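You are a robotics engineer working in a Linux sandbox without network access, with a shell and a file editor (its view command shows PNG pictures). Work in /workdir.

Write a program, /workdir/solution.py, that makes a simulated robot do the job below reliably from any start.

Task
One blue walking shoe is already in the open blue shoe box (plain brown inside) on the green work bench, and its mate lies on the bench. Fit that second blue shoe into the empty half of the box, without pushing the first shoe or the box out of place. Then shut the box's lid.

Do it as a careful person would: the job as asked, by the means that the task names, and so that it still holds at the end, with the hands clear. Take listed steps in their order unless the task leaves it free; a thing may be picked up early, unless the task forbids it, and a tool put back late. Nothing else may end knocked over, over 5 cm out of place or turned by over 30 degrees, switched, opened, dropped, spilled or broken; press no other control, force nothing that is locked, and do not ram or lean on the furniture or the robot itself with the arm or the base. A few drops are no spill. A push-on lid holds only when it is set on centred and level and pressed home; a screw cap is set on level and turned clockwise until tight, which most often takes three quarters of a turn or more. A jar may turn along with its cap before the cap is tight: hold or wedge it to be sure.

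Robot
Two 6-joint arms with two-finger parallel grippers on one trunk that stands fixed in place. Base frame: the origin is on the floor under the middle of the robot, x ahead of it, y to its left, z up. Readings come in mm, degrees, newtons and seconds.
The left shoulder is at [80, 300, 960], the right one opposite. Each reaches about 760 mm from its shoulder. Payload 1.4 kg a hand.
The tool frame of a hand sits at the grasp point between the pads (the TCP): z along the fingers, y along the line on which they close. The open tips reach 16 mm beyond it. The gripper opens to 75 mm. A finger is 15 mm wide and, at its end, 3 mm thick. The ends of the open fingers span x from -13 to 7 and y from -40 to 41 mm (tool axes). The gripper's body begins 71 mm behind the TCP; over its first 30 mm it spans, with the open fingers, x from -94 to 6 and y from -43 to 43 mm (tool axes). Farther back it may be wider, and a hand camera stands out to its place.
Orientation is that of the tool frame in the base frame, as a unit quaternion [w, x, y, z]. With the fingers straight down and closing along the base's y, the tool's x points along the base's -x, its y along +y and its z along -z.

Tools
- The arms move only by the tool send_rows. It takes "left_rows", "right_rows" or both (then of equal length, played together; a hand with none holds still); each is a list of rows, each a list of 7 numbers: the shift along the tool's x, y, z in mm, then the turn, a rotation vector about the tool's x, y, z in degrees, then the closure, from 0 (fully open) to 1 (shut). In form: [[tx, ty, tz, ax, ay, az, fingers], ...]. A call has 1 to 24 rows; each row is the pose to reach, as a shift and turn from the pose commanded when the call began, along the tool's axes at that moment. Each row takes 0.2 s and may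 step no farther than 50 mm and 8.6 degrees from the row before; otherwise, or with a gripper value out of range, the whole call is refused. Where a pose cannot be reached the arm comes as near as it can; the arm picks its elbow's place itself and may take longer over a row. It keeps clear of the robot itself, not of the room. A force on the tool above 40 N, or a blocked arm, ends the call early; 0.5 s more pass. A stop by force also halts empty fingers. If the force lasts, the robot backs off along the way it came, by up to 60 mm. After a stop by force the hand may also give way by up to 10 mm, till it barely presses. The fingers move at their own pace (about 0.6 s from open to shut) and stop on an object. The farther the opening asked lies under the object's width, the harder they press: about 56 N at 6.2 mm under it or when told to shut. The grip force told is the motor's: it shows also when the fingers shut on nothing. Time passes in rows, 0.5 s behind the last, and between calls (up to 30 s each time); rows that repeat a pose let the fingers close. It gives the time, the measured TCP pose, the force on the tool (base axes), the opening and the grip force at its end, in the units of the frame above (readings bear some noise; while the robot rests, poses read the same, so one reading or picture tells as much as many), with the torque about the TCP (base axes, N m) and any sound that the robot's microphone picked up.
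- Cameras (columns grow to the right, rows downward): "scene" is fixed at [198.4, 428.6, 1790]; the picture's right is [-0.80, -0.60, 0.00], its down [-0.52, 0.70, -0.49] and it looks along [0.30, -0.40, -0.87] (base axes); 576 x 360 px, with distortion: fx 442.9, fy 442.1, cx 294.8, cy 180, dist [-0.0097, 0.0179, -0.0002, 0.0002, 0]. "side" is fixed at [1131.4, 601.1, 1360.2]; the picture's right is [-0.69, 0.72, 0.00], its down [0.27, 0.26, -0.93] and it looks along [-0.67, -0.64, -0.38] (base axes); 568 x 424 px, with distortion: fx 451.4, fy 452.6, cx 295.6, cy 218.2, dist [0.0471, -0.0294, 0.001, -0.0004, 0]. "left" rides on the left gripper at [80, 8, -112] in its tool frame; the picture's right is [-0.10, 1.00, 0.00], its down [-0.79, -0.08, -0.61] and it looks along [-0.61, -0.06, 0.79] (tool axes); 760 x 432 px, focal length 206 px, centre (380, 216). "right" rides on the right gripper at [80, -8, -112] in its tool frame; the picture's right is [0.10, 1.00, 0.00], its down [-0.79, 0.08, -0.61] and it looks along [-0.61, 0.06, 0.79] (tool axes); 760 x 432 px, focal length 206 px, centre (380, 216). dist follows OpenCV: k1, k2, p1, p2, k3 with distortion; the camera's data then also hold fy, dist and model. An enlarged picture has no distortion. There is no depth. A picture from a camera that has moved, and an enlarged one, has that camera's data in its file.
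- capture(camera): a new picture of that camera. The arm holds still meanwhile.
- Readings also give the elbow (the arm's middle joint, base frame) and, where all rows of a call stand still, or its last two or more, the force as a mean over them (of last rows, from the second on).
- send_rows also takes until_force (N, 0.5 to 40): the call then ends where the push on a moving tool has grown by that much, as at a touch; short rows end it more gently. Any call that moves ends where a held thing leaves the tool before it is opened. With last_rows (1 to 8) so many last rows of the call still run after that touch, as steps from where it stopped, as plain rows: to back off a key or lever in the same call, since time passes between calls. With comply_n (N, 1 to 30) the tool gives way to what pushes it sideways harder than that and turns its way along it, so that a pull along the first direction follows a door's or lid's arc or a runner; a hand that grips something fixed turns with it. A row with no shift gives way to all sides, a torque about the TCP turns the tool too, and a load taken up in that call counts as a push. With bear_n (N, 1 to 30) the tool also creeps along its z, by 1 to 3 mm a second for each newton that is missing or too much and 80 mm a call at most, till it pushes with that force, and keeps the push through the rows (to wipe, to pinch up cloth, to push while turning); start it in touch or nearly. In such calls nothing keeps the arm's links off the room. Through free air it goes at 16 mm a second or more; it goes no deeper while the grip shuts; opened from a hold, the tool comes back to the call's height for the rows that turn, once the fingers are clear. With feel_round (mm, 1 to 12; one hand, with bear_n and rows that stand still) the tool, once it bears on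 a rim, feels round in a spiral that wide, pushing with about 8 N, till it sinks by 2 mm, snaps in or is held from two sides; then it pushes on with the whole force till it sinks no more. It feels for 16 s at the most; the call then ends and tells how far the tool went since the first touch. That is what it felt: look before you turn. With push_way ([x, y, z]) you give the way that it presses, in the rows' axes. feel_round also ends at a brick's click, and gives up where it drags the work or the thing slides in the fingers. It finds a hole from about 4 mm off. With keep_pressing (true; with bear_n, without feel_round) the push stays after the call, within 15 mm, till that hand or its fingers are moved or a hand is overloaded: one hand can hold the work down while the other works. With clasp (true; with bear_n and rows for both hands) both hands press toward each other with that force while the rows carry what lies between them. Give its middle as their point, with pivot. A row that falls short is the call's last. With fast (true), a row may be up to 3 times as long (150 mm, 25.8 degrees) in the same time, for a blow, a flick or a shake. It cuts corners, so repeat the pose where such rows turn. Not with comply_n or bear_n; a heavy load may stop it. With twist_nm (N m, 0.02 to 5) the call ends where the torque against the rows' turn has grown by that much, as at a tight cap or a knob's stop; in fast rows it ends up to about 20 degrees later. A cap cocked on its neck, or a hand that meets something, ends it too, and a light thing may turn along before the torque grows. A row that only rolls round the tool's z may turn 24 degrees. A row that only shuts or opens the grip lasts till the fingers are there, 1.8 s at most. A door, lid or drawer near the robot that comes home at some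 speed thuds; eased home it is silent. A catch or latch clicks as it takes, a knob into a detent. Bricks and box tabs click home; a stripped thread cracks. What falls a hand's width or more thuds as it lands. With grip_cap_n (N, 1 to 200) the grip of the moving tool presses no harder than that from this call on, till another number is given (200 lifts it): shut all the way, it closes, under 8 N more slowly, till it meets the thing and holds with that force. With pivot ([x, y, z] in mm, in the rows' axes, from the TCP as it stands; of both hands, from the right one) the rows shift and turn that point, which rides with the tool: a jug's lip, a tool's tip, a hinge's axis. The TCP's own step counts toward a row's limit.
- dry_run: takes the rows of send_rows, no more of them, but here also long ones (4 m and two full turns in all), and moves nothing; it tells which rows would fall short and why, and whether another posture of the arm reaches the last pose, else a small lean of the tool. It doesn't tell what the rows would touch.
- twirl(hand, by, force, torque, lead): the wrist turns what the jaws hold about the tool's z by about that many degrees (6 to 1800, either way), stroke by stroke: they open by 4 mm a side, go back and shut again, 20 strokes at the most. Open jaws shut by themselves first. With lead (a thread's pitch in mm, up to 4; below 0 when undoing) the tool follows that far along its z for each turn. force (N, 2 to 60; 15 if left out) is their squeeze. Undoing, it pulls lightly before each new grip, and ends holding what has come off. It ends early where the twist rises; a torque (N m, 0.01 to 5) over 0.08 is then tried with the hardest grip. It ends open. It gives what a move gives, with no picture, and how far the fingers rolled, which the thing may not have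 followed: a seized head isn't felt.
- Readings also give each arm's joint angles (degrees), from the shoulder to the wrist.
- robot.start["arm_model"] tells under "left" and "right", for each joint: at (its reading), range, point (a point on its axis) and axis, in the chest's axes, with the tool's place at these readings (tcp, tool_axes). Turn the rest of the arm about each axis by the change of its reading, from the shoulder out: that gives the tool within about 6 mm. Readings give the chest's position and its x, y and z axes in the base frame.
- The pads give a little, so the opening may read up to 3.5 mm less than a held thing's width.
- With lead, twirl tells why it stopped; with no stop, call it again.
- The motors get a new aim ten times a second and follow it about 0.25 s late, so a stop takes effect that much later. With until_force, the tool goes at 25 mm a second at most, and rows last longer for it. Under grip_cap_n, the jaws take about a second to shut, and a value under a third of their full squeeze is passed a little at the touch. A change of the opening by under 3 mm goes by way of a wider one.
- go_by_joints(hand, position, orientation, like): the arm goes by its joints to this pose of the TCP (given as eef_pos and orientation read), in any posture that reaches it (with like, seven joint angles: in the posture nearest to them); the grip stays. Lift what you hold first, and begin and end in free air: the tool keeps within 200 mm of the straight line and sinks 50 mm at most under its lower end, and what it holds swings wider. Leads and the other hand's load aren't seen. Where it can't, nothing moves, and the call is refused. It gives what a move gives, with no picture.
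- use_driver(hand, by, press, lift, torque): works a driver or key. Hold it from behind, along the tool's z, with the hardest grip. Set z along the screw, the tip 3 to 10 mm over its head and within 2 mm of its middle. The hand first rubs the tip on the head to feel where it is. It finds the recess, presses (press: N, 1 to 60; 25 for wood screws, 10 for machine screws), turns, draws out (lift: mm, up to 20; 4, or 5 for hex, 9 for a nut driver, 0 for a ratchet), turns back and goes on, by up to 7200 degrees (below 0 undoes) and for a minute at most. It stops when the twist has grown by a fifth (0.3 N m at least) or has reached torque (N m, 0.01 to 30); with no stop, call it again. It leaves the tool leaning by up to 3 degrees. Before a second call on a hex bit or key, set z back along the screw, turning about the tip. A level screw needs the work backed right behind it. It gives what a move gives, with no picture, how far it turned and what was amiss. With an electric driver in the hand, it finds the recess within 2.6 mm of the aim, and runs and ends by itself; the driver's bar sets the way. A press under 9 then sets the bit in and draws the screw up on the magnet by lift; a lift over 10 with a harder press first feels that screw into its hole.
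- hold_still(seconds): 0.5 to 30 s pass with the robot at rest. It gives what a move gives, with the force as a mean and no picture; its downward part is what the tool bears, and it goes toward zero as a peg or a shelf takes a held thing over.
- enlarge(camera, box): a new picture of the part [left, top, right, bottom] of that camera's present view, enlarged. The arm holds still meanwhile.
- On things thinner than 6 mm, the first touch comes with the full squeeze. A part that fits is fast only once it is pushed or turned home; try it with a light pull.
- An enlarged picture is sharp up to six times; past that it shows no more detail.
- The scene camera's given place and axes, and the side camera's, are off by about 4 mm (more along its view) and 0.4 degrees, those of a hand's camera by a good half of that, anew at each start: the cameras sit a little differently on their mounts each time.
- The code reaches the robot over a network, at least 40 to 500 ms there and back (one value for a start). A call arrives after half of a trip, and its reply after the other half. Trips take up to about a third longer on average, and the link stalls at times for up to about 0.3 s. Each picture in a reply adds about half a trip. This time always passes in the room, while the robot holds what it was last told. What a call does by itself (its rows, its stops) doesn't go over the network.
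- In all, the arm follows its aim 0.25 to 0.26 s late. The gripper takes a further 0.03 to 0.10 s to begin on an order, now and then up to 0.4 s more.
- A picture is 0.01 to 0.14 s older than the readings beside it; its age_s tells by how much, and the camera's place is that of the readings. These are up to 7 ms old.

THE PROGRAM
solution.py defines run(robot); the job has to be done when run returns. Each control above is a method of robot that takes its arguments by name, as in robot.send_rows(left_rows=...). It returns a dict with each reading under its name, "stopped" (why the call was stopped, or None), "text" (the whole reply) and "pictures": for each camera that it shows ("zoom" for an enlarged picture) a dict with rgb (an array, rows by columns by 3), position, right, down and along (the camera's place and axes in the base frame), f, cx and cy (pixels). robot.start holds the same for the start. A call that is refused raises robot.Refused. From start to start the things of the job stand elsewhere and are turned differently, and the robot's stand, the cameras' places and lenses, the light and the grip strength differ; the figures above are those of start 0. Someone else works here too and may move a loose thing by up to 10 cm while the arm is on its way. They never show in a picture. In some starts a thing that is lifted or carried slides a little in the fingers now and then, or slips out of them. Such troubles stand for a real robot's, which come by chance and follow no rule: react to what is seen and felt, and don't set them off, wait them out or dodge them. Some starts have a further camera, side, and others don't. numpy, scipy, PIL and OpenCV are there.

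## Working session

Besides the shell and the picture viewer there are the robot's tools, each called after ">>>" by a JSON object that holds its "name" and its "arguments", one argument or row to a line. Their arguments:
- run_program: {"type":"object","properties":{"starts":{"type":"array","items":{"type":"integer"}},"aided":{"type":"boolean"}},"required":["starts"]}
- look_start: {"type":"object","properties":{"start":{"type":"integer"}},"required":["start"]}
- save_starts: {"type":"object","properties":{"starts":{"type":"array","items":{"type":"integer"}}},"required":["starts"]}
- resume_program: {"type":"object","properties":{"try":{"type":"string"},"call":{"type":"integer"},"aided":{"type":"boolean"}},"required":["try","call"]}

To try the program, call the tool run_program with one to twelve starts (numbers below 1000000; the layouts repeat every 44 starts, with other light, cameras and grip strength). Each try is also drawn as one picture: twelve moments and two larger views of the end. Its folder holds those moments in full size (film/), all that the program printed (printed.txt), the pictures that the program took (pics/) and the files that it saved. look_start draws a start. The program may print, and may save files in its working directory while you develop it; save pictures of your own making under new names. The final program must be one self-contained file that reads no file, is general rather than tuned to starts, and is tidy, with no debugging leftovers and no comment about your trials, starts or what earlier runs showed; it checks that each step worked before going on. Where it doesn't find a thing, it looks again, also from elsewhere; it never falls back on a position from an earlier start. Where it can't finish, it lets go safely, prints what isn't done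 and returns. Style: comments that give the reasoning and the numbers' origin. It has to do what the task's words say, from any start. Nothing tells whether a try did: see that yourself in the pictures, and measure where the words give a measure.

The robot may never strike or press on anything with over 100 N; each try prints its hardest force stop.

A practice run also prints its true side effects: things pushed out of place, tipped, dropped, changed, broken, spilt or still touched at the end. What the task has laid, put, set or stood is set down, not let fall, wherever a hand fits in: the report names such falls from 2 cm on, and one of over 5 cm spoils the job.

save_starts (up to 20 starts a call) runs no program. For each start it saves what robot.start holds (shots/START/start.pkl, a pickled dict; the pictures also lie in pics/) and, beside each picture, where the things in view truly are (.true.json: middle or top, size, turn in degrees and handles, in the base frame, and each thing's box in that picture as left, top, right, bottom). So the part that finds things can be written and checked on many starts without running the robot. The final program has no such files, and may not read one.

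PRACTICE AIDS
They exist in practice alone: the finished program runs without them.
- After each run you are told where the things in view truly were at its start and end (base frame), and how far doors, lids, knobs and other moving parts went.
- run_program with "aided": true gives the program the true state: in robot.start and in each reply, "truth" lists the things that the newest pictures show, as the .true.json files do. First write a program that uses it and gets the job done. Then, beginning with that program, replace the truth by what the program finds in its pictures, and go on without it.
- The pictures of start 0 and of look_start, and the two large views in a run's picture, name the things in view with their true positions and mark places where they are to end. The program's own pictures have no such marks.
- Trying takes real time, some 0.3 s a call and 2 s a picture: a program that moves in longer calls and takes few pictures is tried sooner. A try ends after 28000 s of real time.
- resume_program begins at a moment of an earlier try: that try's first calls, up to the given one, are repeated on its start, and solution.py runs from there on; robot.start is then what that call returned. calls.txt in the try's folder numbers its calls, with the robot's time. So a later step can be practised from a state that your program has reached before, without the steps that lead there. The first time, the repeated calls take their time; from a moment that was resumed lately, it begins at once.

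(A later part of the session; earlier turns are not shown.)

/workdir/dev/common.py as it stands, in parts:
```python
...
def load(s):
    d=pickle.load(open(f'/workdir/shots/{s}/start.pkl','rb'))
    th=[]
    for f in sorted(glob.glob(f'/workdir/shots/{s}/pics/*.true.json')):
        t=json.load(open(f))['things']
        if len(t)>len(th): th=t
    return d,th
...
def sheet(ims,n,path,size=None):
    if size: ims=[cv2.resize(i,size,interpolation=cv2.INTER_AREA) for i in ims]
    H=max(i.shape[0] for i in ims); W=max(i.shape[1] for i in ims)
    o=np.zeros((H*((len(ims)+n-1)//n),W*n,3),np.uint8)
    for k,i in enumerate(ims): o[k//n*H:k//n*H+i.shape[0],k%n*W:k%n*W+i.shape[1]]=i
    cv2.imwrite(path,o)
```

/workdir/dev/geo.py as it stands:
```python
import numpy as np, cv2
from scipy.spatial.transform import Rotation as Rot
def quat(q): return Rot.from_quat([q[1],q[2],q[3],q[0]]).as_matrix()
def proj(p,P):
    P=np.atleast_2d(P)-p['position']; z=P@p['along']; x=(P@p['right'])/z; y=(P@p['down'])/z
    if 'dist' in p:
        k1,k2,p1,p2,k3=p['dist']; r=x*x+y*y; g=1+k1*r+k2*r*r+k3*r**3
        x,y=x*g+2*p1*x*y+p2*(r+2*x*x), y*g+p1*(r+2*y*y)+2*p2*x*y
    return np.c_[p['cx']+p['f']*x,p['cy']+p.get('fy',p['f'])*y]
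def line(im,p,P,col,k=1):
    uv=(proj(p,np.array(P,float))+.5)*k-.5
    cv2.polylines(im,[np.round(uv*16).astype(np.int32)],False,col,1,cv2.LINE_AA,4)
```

View /tmp/a.png

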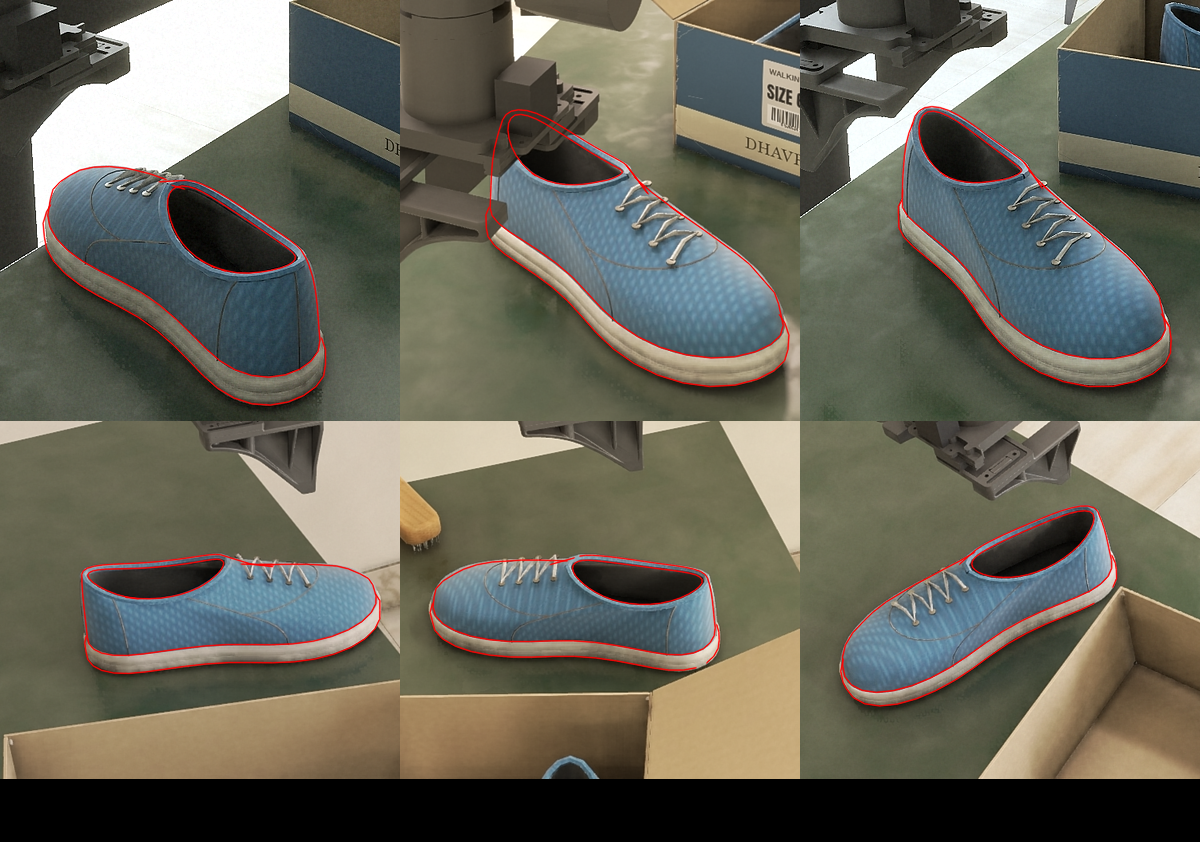

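```bash
cd /workdir/dev; cat > x_base.py <<'EOF'
import numpy as np, pickle, cv2
from scipy.spatial.transform import Rotation as Rot
np.set_printoptions(suppress=True,precision=1,linewidth=200)
def pose(R=np.eye(3),t=(0,0,0)):
    T=np.eye(4);T[:3,:3]=R;T[:3,3]=t;return T
def turn(v): return Rot.from_rotvec(np.asarray(v,float),degrees=True).as_matrix()
def rv(R): return Rot.from_matrix(R).as_rotvec(degrees=True)
def flat(x,y,yaw,z=780.): return pose(turn([0,0,yaw]),(x,y,z))
inv=np.linalg.inv
SG={'left':1,'right':-1}
def fk(h,q):
    a,s,e,w,b,r=q; d=lambda x:np.array([np.sin(np.radians(x)),0,np.cos(np.radians(x))])
    Rz=turn([0,0,a]);R=Rz@turn([0,s+e+w,0])@turn([-b,0,0])@turn([0,0,r])
    W=np.array([60,300*SG[h],960])+Rz@(np.array([20,0,0])+264*d(s)+252.2*d(s+e-13.76)+74*d(s+e+w))
    return pose(R,W+R@[44,0,166.3])
def ik(h,T):
    R=T[:3,:3];W=T[:3,3]-R@[44,0,166.3]-[60,300*SG[h],960];a=np.degrees(np.arctan2(W[1],W[0]));Q=turn([0,0,-a])@R
    b=np.degrees(np.arcsin(Q[1,2]));f=np.arctan2(Q[0,2],Q[2,2])%(2*np.pi);r=np.degrees(np.arctan2(Q[1,0],Q[1,1]))
    x=np.hypot(W[0],W[1])-20-74*np.sin(f);z=W[2]-74*np.cos(f);c=(x*x+z*z-264**2-252.2**2)/(2*264*252.2)
    e=np.arccos(c);s=np.arctan2(x,z)-np.arctan2(252.2*np.sin(e),264+252.2*c);s,e,f=np.degrees([s,e,f]);e+=13.76
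    return np.array([a,s,e,f-s-e,b,r])
class Bot:
    def __init__(s,robot): s.r=robot;s.s=dict(robot.start);s.g={'left':0,'right':0};s.log=[]
    def T(s,h):
        q=s.s[h+'_orientation'];return pose(Rot.from_quat([q[1],q[2],q[3],q[0]]).as_matrix(),s.s[h+'_eef_pos'])
    def q(s,h):
        j=s.s[h+'_joint angles'];g=SG[h];return np.array([-g*j[0],j[1],j[3],j[4],g*(j[5]-90),-g*j[6]])
    def rows(s,h,Ts,**k):
        M=inv(s.T(h));rows=[[*map(float,(M@T)[:3,3]),*map(float,rv((M@T)[:3,:3])),s.g[h]] for T in Ts]
        r=s.r.send_rows(**{h+'_rows':rows},**k);s.s.update(r)
        if r['stopped']:print('STOP',r['stopped'])
        return r
    def go(s,h,T,step=30,fix=1,joint=False,say=True):
        for k in range(fix+1):
            A=s.T(h);d=T[:3,3]-A[:3,3];w=rv(T[:3,:3]@A[:3,:3].T)
            n=int(max(np.linalg.norm(d)/step,np.linalg.norm(w)/(step/5))*(1.3 if joint else 1))+1
            Ts=[fk(h,ik(h,A)+(ik(h,T)-ik(h,A))*u) if joint else pose(turn(w*u)@A[:3,:3],A[:3,3]+d*u) for u in np.arange(1,n+1)/n]
            for i in range(0,n,24): s.rows(h,Ts[i:i+24])
            A=s.T(h)
            if say: print(' err',A[:3,3]-T[:3,3],rv(A[:3,:3]@T[:3,:3].T),'F',s.s[h+'_contact_force'],end=';')
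        if say: print()
    def grip(s,h,g,**k): s.g[h]=g;s.rows(h,[s.T(h)]*3,**k)
    def snap(s,tag,cam,c=None,r=150):
        if c is None: o=s.r.capture(camera=cam);p=o['pictures'][cam]
        else:
            p=s.r.start['pictures'][cam];P=np.array(c)-p['position'];z=P@p['along'];u=p['cx']+p['f']*(P@p['right'])/z;v=p['cy']+p['f']*(P@p['down'])/z;R=r*p['f']/z;H,W=p['rgb'].shape[:2]
            o=s.r.enlarge(camera=cam,box=[int(max(0,u-R)),int(max(0,v-R)),int(min(W,u+R)),int(min(H,v+R))]);p=o['pictures']['zoom']
        s.log.append(dict(tag=tag,cam=cam,pic=p,truth=o.get('truth'),state={k:v for k,v in s.s.items() if k not in('pictures','truth')}));return o.get('truth')
    def save(s): pickle.dump(s.log,open('log.pkl','wb'))
def shoes(th): return [(t['centre'],t['yaw'],t['tilt'],t['foot_top_z']) for t in th if t['name']=='walking shoe']
def lid(th): return [t['now'] for t in th if t['name'].endswith('box lid')]
EOF
cat > x1.py <<'EOF'
def run(robot):
    B=Bot(robot);h='right'
    print('fk',(inv(B.T(h))@fk(h,B.q(h)))[:3,3],ik(h,B.T(h))-B.q(h))
    eye=robot.start['pictures']['side']['position']
    p=np.array([400,-330,1000.]);v=eye-(p+[0,0,80]);az=np.degrees(np.arctan2(v[1],v[0]))
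    for yaw in (az,az+90):
        T=pose(turn([0,0,yaw])@turn([0,180,0]),p);print(ik(h,T));B.go(h,T,joint=True)
        print('fk',(inv(B.T(h))@fk(h,B.q(h)))[:3,3],ik(h,B.T(h))-B.q(h))
        B.snap('hand','side',p+[0,0,100],150)
        if yaw==az: B.grip(h,1.);print(B.s['text']);B.snap('hand','side',p+[0,0,100],150);B.snap('shut',h)
    B.grip(h,.5)
    c,yaw,_,_=shoes(robot.start['truth'])[0];S=flat(c[0],c[1],yaw)
    G=pose(turn([10,0,0])@turn([0,180-35,0]),(-55,27,52))
    T=S@G;print(ik(h,T))
    up=lambda T,z:pose(t=(0,0,z))@T
    B.go(h,up(T,90),joint=True);B.snap('pre',h)
    B.go(h,up(T,45));B.snap('pre',h)
    B.go(h,T,step=10);B.snap('at',h);print(shoes(B.snap('at','side',T[:3,3]))[0])
    B.grip(h,1.);print(B.s['right_finger_gap'],B.s['right_grip_force']);print(shoes(B.snap('closed','side',T[:3,3]))[0])
    B.go(h,up(T,60),step=15);print(shoes(B.snap('up','side',T[:3,3]+[50,0,50]))[0]);B.snap('up',h);print(B.s['right_finger_gap'])
    for d in (2,2,2,-2,-2,-2):
        A=B.T(h);B.rows(h,[pose(t=(d,d,0))@A]);print((B.T(h)-A)[:3,3],end='')
    robot.hold_still(seconds=15);print(shoes(B.snap('up',h))[0])
    B.go(h,T,step=10,fix=0);B.grip(h,.6);B.go(h,up(T,60),fix=0);print(shoes(B.snap('end',h))[0])
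    B.save()
EOF
cat x_base.py x1.py > ../solution.py
```

```text
(no output)
```

>>> {"name": "run_program", "arguments": {
  "starts": [7],
  "aided": true
}}

```text
start 7: the program ran to its end; ended at 64 s after 38 calls; force stops 0; side effects: none; picture: runs/004_start7/film.png
truly, at the start (base frame, mm): walking shoe middle [509.0, -271.0, 819.0], turned -23.0 degrees; blue shoe box top [599.0, -7.0, 783.0], turned 9.0 degrees; blue shoe box lid middle [567.0, 203.0, 948.0], turned to 150.0 degrees (shut 0.0, open 150.0); right bench drawer middle [506.0, -387.0, 662.0], slid to 0.0 (shut 0.0, open 330.0); middle bench drawer middle [506.0, 120.0, 662.0], slid to 0.0 (shut 0.0, open 330.0); sole brush middle [650.0, -464.0, 797.0], turned -70.0 degrees; olive duster middle [706.0, 234.0, 793.0], its own corners [[768.0, 296.0, 781.0], [649.0, 275.0, 782.0], [649.0, 205.0, 782.0], [770.0, 199.0, 782.0]], 36% lying open; walking shoe middle [593.0, 46.0, 823.0], turned 9.0 degrees; school shoe middle [721.0, 375.0, 815.0], turned 4.0 degrees; blue shoe box middle [599.0, -7.0, 833.0], turned 9.0 degrees; school shoe middle [719.0, 485.0, 815.0], turned 4.0 degrees; left bench drawer middle [506.0, 627.0, 662.0], slid to 0.0 (shut 0.0, open 330.0); tie of the olive duster middle [805.0, 230.0, 782.0]
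truly, at the end (base frame, mm): walking shoe middle [511.0, -265.0, 819.0], turned -27.0 degrees; blue shoe box top [599.0, -7.0, 783.0], turned 9.0 degrees; blue shoe box lid middle [567.0, 203.0, 948.0], turned to 150.0 degrees (shut 0.0, open 150.0); blue shoe box middle [599.0, -7.0, 833.0], turned 9.0 degrees; middle bench drawer middle [506.0, 120.0, 662.0], slid to 0.0 (shut 0.0, open 330.0); sole brush middle [650.0, -464.0, 797.0], turned -70.0 degrees; walking shoe middle [593.0, 46.0, 823.0], turned 9.0 degrees; olive duster middle [706.0, 234.0, 793.0], its own corners [[768.0, 296.0, 781.0], [649.0, 275.0, 782.0], [649.0, 205.0, 782.0], [770.0, 199.0, 782.0]], 36% lying open; school shoe middle [721.0, 375.0, 815.0], turned 4.0 degrees; school shoe middle [719.0, 485.0, 815.0], turned 4.0 degrees; left bench drawer middle [506.0, 627.0, 662.0], slid to 0.0 (shut 0.0, open 330.0); right small cupboard door middle [874.0, -319.0, 1002.0], turned to 0.0 degrees (shut 0.0, open 112.0); tie of the olive duster middle [805.0, 230.0, 782.0]
truly, parts that move: blue shoe box lid turns from 0 (shut) to 150 (open) degrees: 150 at the start, 150 to 150 on the way, 150 at the end; right bench drawer slides from 0 (shut) to 330 (open) mm: 0 at the start, 0 to 0 on the way, 0 at the end; middle bench drawer slides from 0 (shut) to 330 (open) mm: 0 at the start, 0 to 0 on the way, 0 at the end; left bench drawer slides from 0 (shut) to 330 (open) mm: 0 at the start, 0 to 0 on the way, 0 at the end; right small cupboard door turns from 0 (shut) to 112 (open) degrees: 0 at the start, 0 to 0 on the way, 0 at the end
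fk [0.1 0.1 0.3] [ 0.   0.1 -0.1  0.1 -0.1  0. ]
[-9.4 23.8 71.1 85.1 -0.  36.4]
 err [-0.9  1.1 -5.9] [0.2 1.  0.5] F [-2.0, 0.8, -3.4]; err [ 0.1 -0.3  0.7] [-0.  -0.1 -0.1] F [-0.9, -0.3, -1.4];
fk [-0.3  0.   0.1] [ 0.   0.  -0.1  0.1 -0.   0. ]
time_s: 6.2
left_eef_pos: [394.0, 300.8, 892.6]
left_orientation: [-0.007, -0.001, 1.0, -0.003]
left_contact_force: [-0.1, -0.4, 1.1]
left_mean force: [-0.08, 0.0, -0.26]
left_moment: [-0.04, -0.02, -0.02]
left_finger_gap: 75.0
left_grip_force: 0.1
left_joint angles: [-0.3, 26.4, 0.0, 92.1, 62.3, 89.7, -0.2]
left_elbow: [197.0, 301.0, 1196.2]
right_eef_pos: [400.6, -330.4, 1002.3]
right_orientation: [0.002, 0.39, 0.921, 0.001]
right_contact_force: [1.0, 0.4, -1.0]
right_mean force: [0.19, 0.15, -1.21]
right_moment: [0.01, -0.03, 0.07]
right_finger_gap: 0.0
right_grip_force: 40.4
right_joint angles: [-9.5, 23.7, 0.0, 70.7, 85.3, 90.0, 36.4]
right_elbow: [184.0, -321.0, 1202.0]
right joints allow a turn about the tool's z of: [80.0, -160.0]
chest position: [-0.1, -0.1, 959.9]
chest axes: [[1.0, 0.0, 0.0], [0.0, 1.0, 0.0], [0.0, 0.0, 1.0]]
[  0.1  22.7  72.6  84.6   0.  -44.1]
 err [ 0.7 -1.1  1.4] [-0.  -0.5 -0.7] F [4.7, 0.9, 1.9]; err [ 1.  -0.2  1.2] [-0.2 -0.4 -0.2] F [3.5, -0.6, 1.7];
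fk [ 0.1  0.1 -0. ] [ 0.  -0.   0.  -0.1 -0.1 -0. ]
[ 12.   20.1 121.8   3.7 -12.2  34.3]
 err [-1.3  1.  -1.2] [-0.1  0.8  0.6] F [4.5, 0.8, 2.0]; err [-1.4  0.9 -1. ] [0.  0.4 0.3] F [4.4, 0.0, 0.8];
 err [2.5 0.1 8. ] [ 0.2 -1.3  0. ] F [-0.2, -0.3, 2.2]; err [ 0.4 -0.3 -1.6] [-0.1 -0.3 -0.3] F [0.7, 1.0, 1.0];
 err [-0.7  0.3  1.1] [-0.   0.  -0.1] F [0.6, 0.2, 2.7]; err [-0.3 -1.  -0.4] [-0.1  0.2 -0.4] F [1.7, 1.6, 1.0];
([509.0, -271.0, 819.0], -23.0, 0, [780.0, 858.0])
4.5 51.6
([509.0, -274.0, 821.0], -27.0, 3, [779.0, 862.0])
 err [-13.6  -0.1 -20.4] [ 0.4  4.  -0.1] F [-1.7, 0.3, -5.3]; err [-3.1  2.3 -1.8] [ 0.8  1.1 -0.2] F [5.1, 1.1, -3.5];
([503.0, -268.0, 872.0], -28.0, 6, [824.0, 920.0])
4.5
[2.8 0.7 2.7][3.4 1.6 3.9][2.9 1.9 1.5][ 0.1 -0.5  0.1][-1.6 -1.8 -1.8][-3.3 -1.3 -2.7]([507.0, -266.0, 876.0], -28.0, 6, [828.0, 923.0])
 err [3.1 0.3 8.3] [ 0.2 -0.7  0.1] F [-1.1, 0.1, 0.4];
 err [ 1.3 -1.2 -3.4] [-0.2 -0.7 -0.1] F [3.5, 0.1, -1.1];
([511.0, -265.0, 819.0], -27.0, 0, [780.0, 858.0])
```

```bash
cd /workdir/dev; python3 -c "
from common import *
from geo import *
L=pickle.load(open('../runs/004_start7/log.pkl','rb'))
print([(l['tag'],l['cam']) for l in L])
ims=[]
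for l in L:
    if l['tag']!='hand': continue
    p=l['pic'];st=l['state'];K=2
    im=cv2.resize(p['rgb'][:,:,::-1],None,fx=K,fy=K,interpolation=cv2.INTER_CUBIC); im=(255*(im/255.)**.6).astype(np.uint8)
    R=quat(st['right_orientation']); t=np.array(st['right_eef_pos']); W=lambda P:np.array(P,float)@R.T+t
    if len(ims)<2:
        for y in range(-80,81,20): line(im,p,W([[0,y,20],[0,y,-80]]),(0,0,255),K)
        for z in range(-80,21,20): line(im,p,W([[0,-80,z],[0,80,z]]),(0,0,255),K)
    else:
        for x in range(-140,101,20): line(im,p,W([[x,0,20],[x,0,-280]]),(0,0,255) if x else (0,255,0),K)
        for z in range(-280,21,20): line(im,p,W([[-140,0,z],[100,0,z]]),(0,0,255) if z%100 else (0,255,0),K)
    ims.append(im[:,260:860] if len(ims)<2 else im[:,240:920])
sheet(ims,3,'/tmp/a.png')
sheet([l['pic']['rgb'][:,:,::-1] for l in L if l['tag']!='hand'][:9],3,'/tmp/b.png',(600,380))
"
```

```text
[('hand', 'side'), ('hand', 'side'), ('shut', 'right'), ('hand', 'side'), ('pre', 'right'), ('pre', 'right'), ('at', 'right'), ('at', 'side'), ('closed', 'side'), ('up', 'side'), ('up', 'right'), ('up', 'right'), ('end', 'right')]
```

View /tmp/a.png

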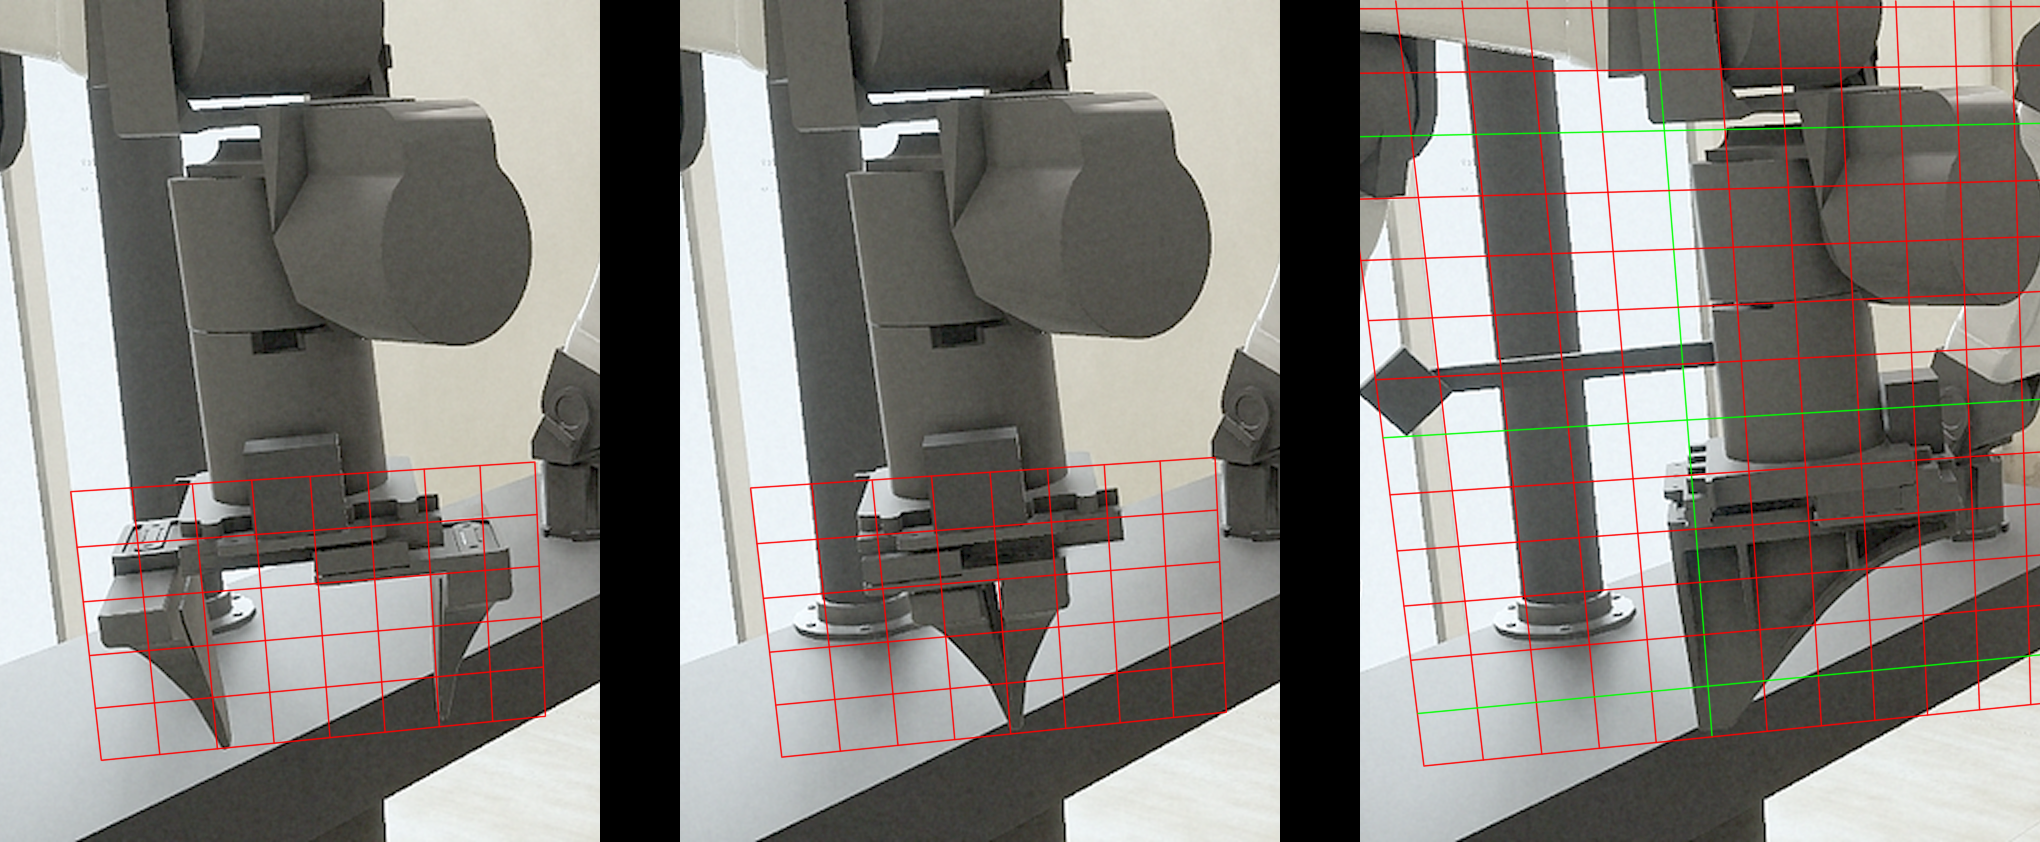

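View /tmp/b.png

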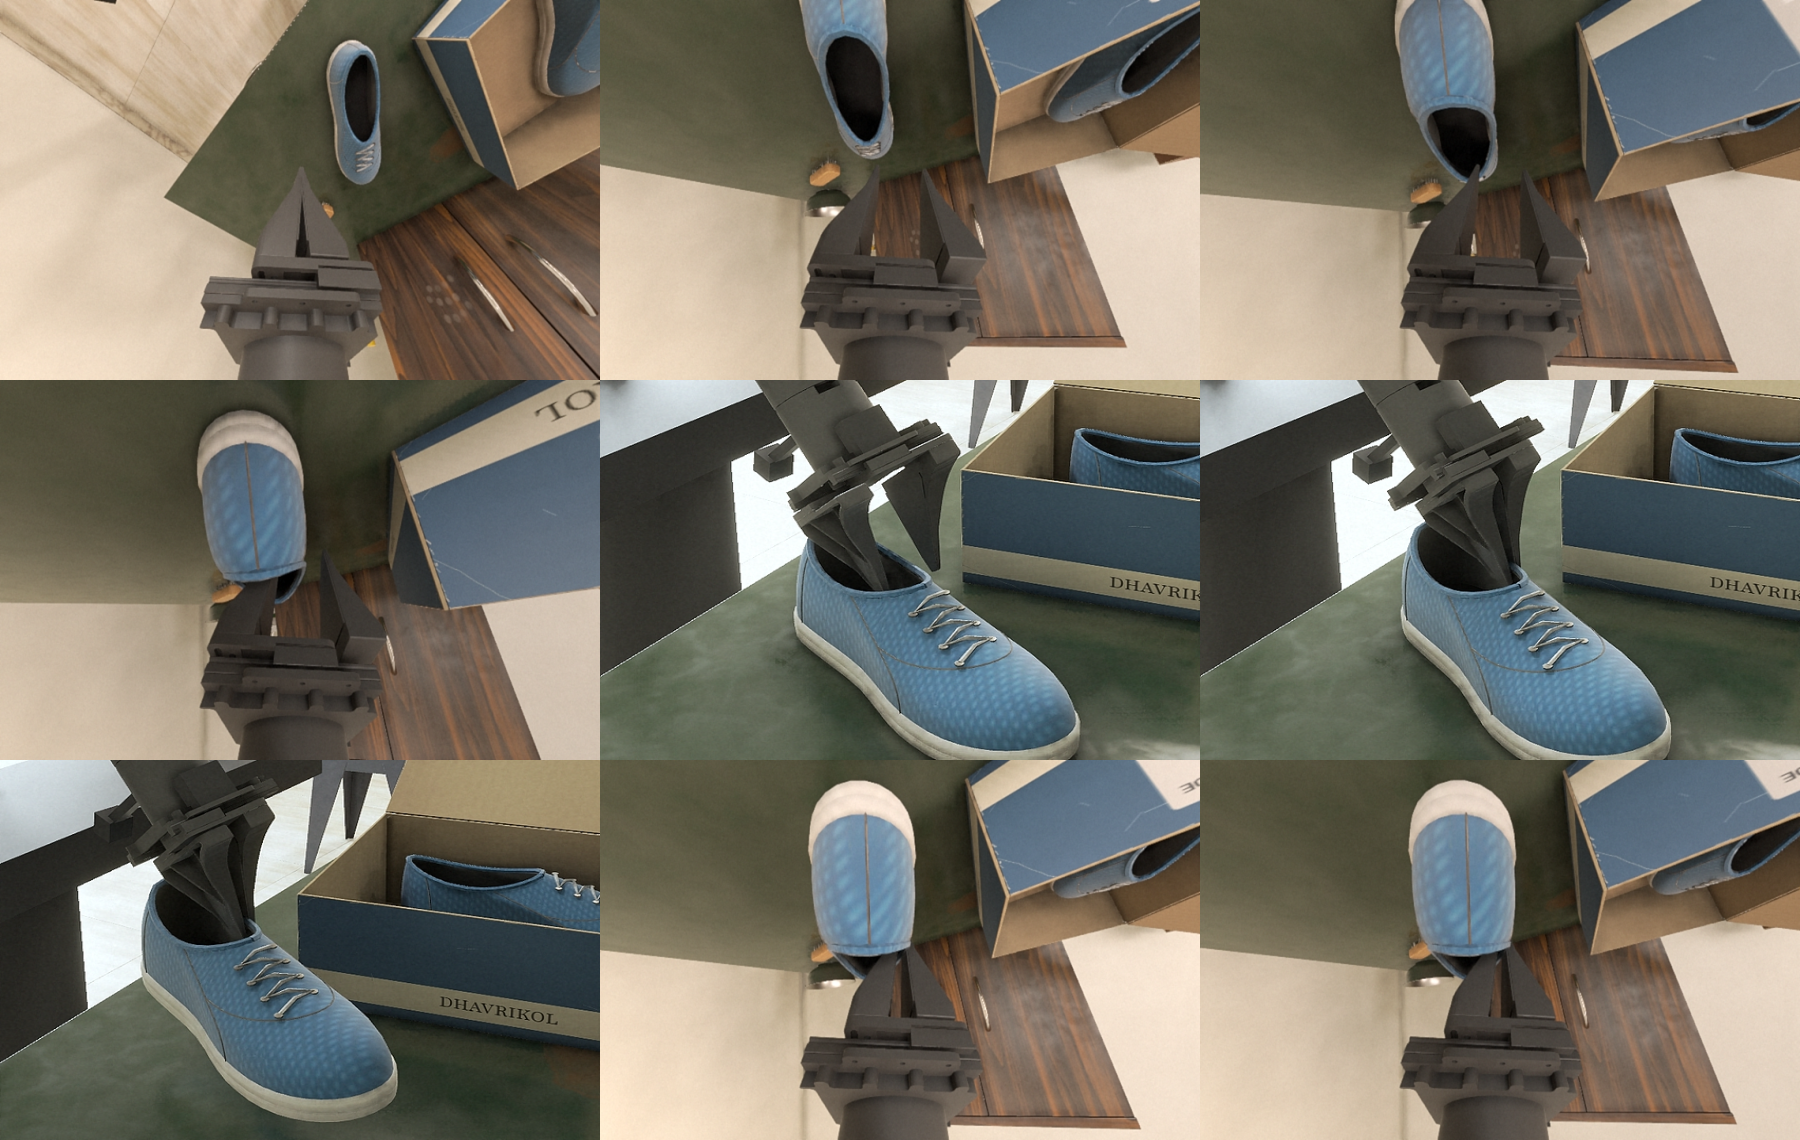

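```bash
cd /workdir/dev; cat > x2.py <<'EOF'
def run(robot):
    B=Bot(robot);h='left'
    b=[t for t in robot.start['truth'] if t['name']=='blue shoe box' and 'centre' in t][0]
    X=flat(*b['centre'][:2],b['yaw'])
    def P(a,x=-140,r=170):
        a=np.radians(a);return X@pose(turn([0,0,-8])@turn([0,100,0]),(x,111-r*np.cos(a),108+r*np.sin(a)))
    B.grip(h,1.)
    B.go(h,pose(turn([0,170,0]),(270,300,930)),joint=True,say=False)
    print(ik(h,P(160,-200)))
    B.go(h,P(160,-200),joint=True);B.go(h,P(160),step=10)
    cur=160
    for a in (140,120,105,95,85,75,60,45,30):
        B.rows(h,[P(u) for u in np.linspace(cur,a,12)]);l1=lid(B.snap('push','scene'))
        if a in(120,):B.snap('push',h)
        B.rows(h,[P(u) for u in np.linspace(a,a+10,4)]);robot.hold_still(seconds=2);cur=a+10
        l2=lid(B.snap('back','side'));print(a,l1,l2,B.s[h+'_contact_force'],[v for k,v in B.s.items() if 'sound' in k])
        if l2[0]<15:break
    B.snap('end','side',X[:3,3],230)
    B.save()
EOF
cat x_base.py x2.py > ../solution.py
```

```text
(no output)
```

>>> {"name": "run_program", "arguments": {
  "starts": [7],
  "aided": true
}}

```text
start 7: the program ran to its end; ended at 77 s after 44 calls; force stops 0; side effects: none; picture: runs/005_start7/film.png
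truly, at the start (base frame, mm): walking shoe middle [509.0, -271.0, 819.0], turned -23.0 degrees; blue shoe box top [599.0, -7.0, 783.0], turned 9.0 degrees; blue shoe box lid middle [567.0, 203.0, 948.0], turned to 150.0 degrees (shut 0.0, open 150.0); right bench drawer middle [506.0, -387.0, 662.0], slid to 0.0 (shut 0.0, open 330.0); middle bench drawer middle [506.0, 120.0, 662.0], slid to 0.0 (shut 0.0, open 330.0); sole brush middle [650.0, -464.0, 797.0], turned -70.0 degrees; olive duster middle [706.0, 234.0, 793.0], its own corners [[768.0, 296.0, 781.0], [649.0, 275.0, 782.0], [649.0, 205.0, 782.0], [770.0, 199.0, 782.0]], 36% lying open; walking shoe middle [593.0, 46.0, 823.0], turned 9.0 degrees; school shoe middle [721.0, 375.0, 815.0], turned 4.0 degrees; blue shoe box middle [599.0, -7.0, 833.0], turned 9.0 degrees; school shoe middle [719.0, 485.0, 815.0], turned 4.0 degrees; left bench drawer middle [506.0, 627.0, 662.0], slid to 0.0 (shut 0.0, open 330.0); tie of the olive duster middle [805.0, 230.0, 782.0]
truly, at the end (base frame, mm): walking shoe middle [509.0, -271.0, 819.0], turned -23.0 degrees; blue shoe box lid middle [602.0, -11.0, 887.0], turned to -0.0 degrees (shut 0.0, open 150.0); right bench drawer middle [506.0, -387.0, 662.0], slid to 0.0 (shut 0.0, open 330.0); blue shoe box middle [601.0, -4.0, 833.0], turned 8.0 degrees; sole brush middle [650.0, -464.0, 797.0], turned -70.0 degrees; middle bench drawer middle [506.0, 120.0, 662.0], slid to 0.0 (shut 0.0, open 330.0); olive duster middle [706.0, 234.0, 793.0], its own corners [[768.0, 296.0, 781.0], [649.0, 275.0, 782.0], [649.0, 205.0, 782.0], [770.0, 199.0, 782.0]], 36% lying open; left small cupboard door middle [874.0, -41.0, 1002.0], turned to 0.0 degrees (shut 0.0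, open 112.0)
truly, parts that move: blue shoe box lid turns from 0 (shut) to 150 (open) degrees: 150 at the start, -0 to 150 on the way, -0 at the end; right bench drawer slides from 0 (shut) to 330 (open) mm: 0 at the start, 0 to 0 on the way, 0 at the end; middle bench drawer slides from 0 (shut) to 330 (open) mm: 0 at the start, 0 to 0 on the way, 0 at the end; left bench drawer slides from 0 (shut) to 330 (open) mm: 0 at the start, 0 to 0 on the way, 0 at the end; left small cupboard door turns from 0 (shut) to 112 (open) degrees: 0 at the start, 0 to 0 on the way, 0 at the end
[-27.2 -29.1 171.6 -41.2  27.8  -5.3]
 err [-0.3 -0.1  3.1] [-0.3  0.1  0.1] F [2.9, -2.2, 0.6]; err [-0.3 -0.1 -0.1] [ 0.1 -0.2  0.1] F [1.4, 1.7, 3.8];
 err [-4.   1.1 -7.5] [0.1 0.9 0.3] F [-4.2, -0.4, 0.9]; err [-1.5  0.5 -3.5] [ 0.1  0.9 -0. ] F [-1.9, -1.0, -4.2];
140 [130.3] [135.4] [-1.7, -0.8, 3.0] []
120 [113.6] [112.3] [2.4, -2.6, 1.7] []
105 [100.5] [99.3] [4.7, -4.9, 1.9] []
95 [91.9] [90.8] [3.7, -5.4, 1.2] []
85 [82.7] [81.3] [2.8, -4.0, 0.8] []
75 [73.2] [71.6] [4.1, -4.8, 1.3] []
60 [-0.0] [-0.0] [3.2, -3.9, 1.2] []
```

```bash
cd /workdir/dev; python3 -c "
from common import *
L=pickle.load(open('../runs/005_start7/log.pkl','rb'))
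for l in L: print(l['tag'],[(t.get('centre',t.get('top'))[:2],t['yaw']) for t in l['truth'] if t['name']=='blue shoe box'][:1],[t['now'] for t in l['truth'] if 'lid' in t['name']],[x for x in l['state']['text'].split('\n') if not x.startswith(('left','right','chest','time'))])
sheet([L[i]['pic']['rgb'][:,:,::-1] for i in (1,3,-1)],3,'/tmp/b.png',(560,380))
"
```

```text
push [([600.0, -5.0], 8.0)] [130.3] []
back [([601.0, -4.0], 8.0)] [135.4] []
push [([601.0, -4.0], 8.0)] [113.6] []
push [([601.0, -4.0], 8.0)] [113.6] []
back [([601.0, -4.0], 8.0)] [112.3] []
push [([601.0, -4.0], 8.0)] [100.5] []
back [([601.0, -4.0], 8.0)] [99.3] []
push [([601.0, -4.0], 8.0)] [91.9] []
back [([601.0, -4.0], 8.0)] [90.8] []
push [([601.0, -4.0], 8.0)] [82.7] []
back [([601.0, -4.0], 8.0)] [81.3] []
push [([601.0, -4.0], 8.0)] [73.2] []
back [([601.0, -4.0], 8.0)] [71.6] []
push [([601.0, -4.0], 8.0)] [-0.0] ['heard: thud']
back [([601.0, -4.0], 8.0)] [-0.0] []
end [([601.0, -4.0], 8.0)] [-0.0] []
```

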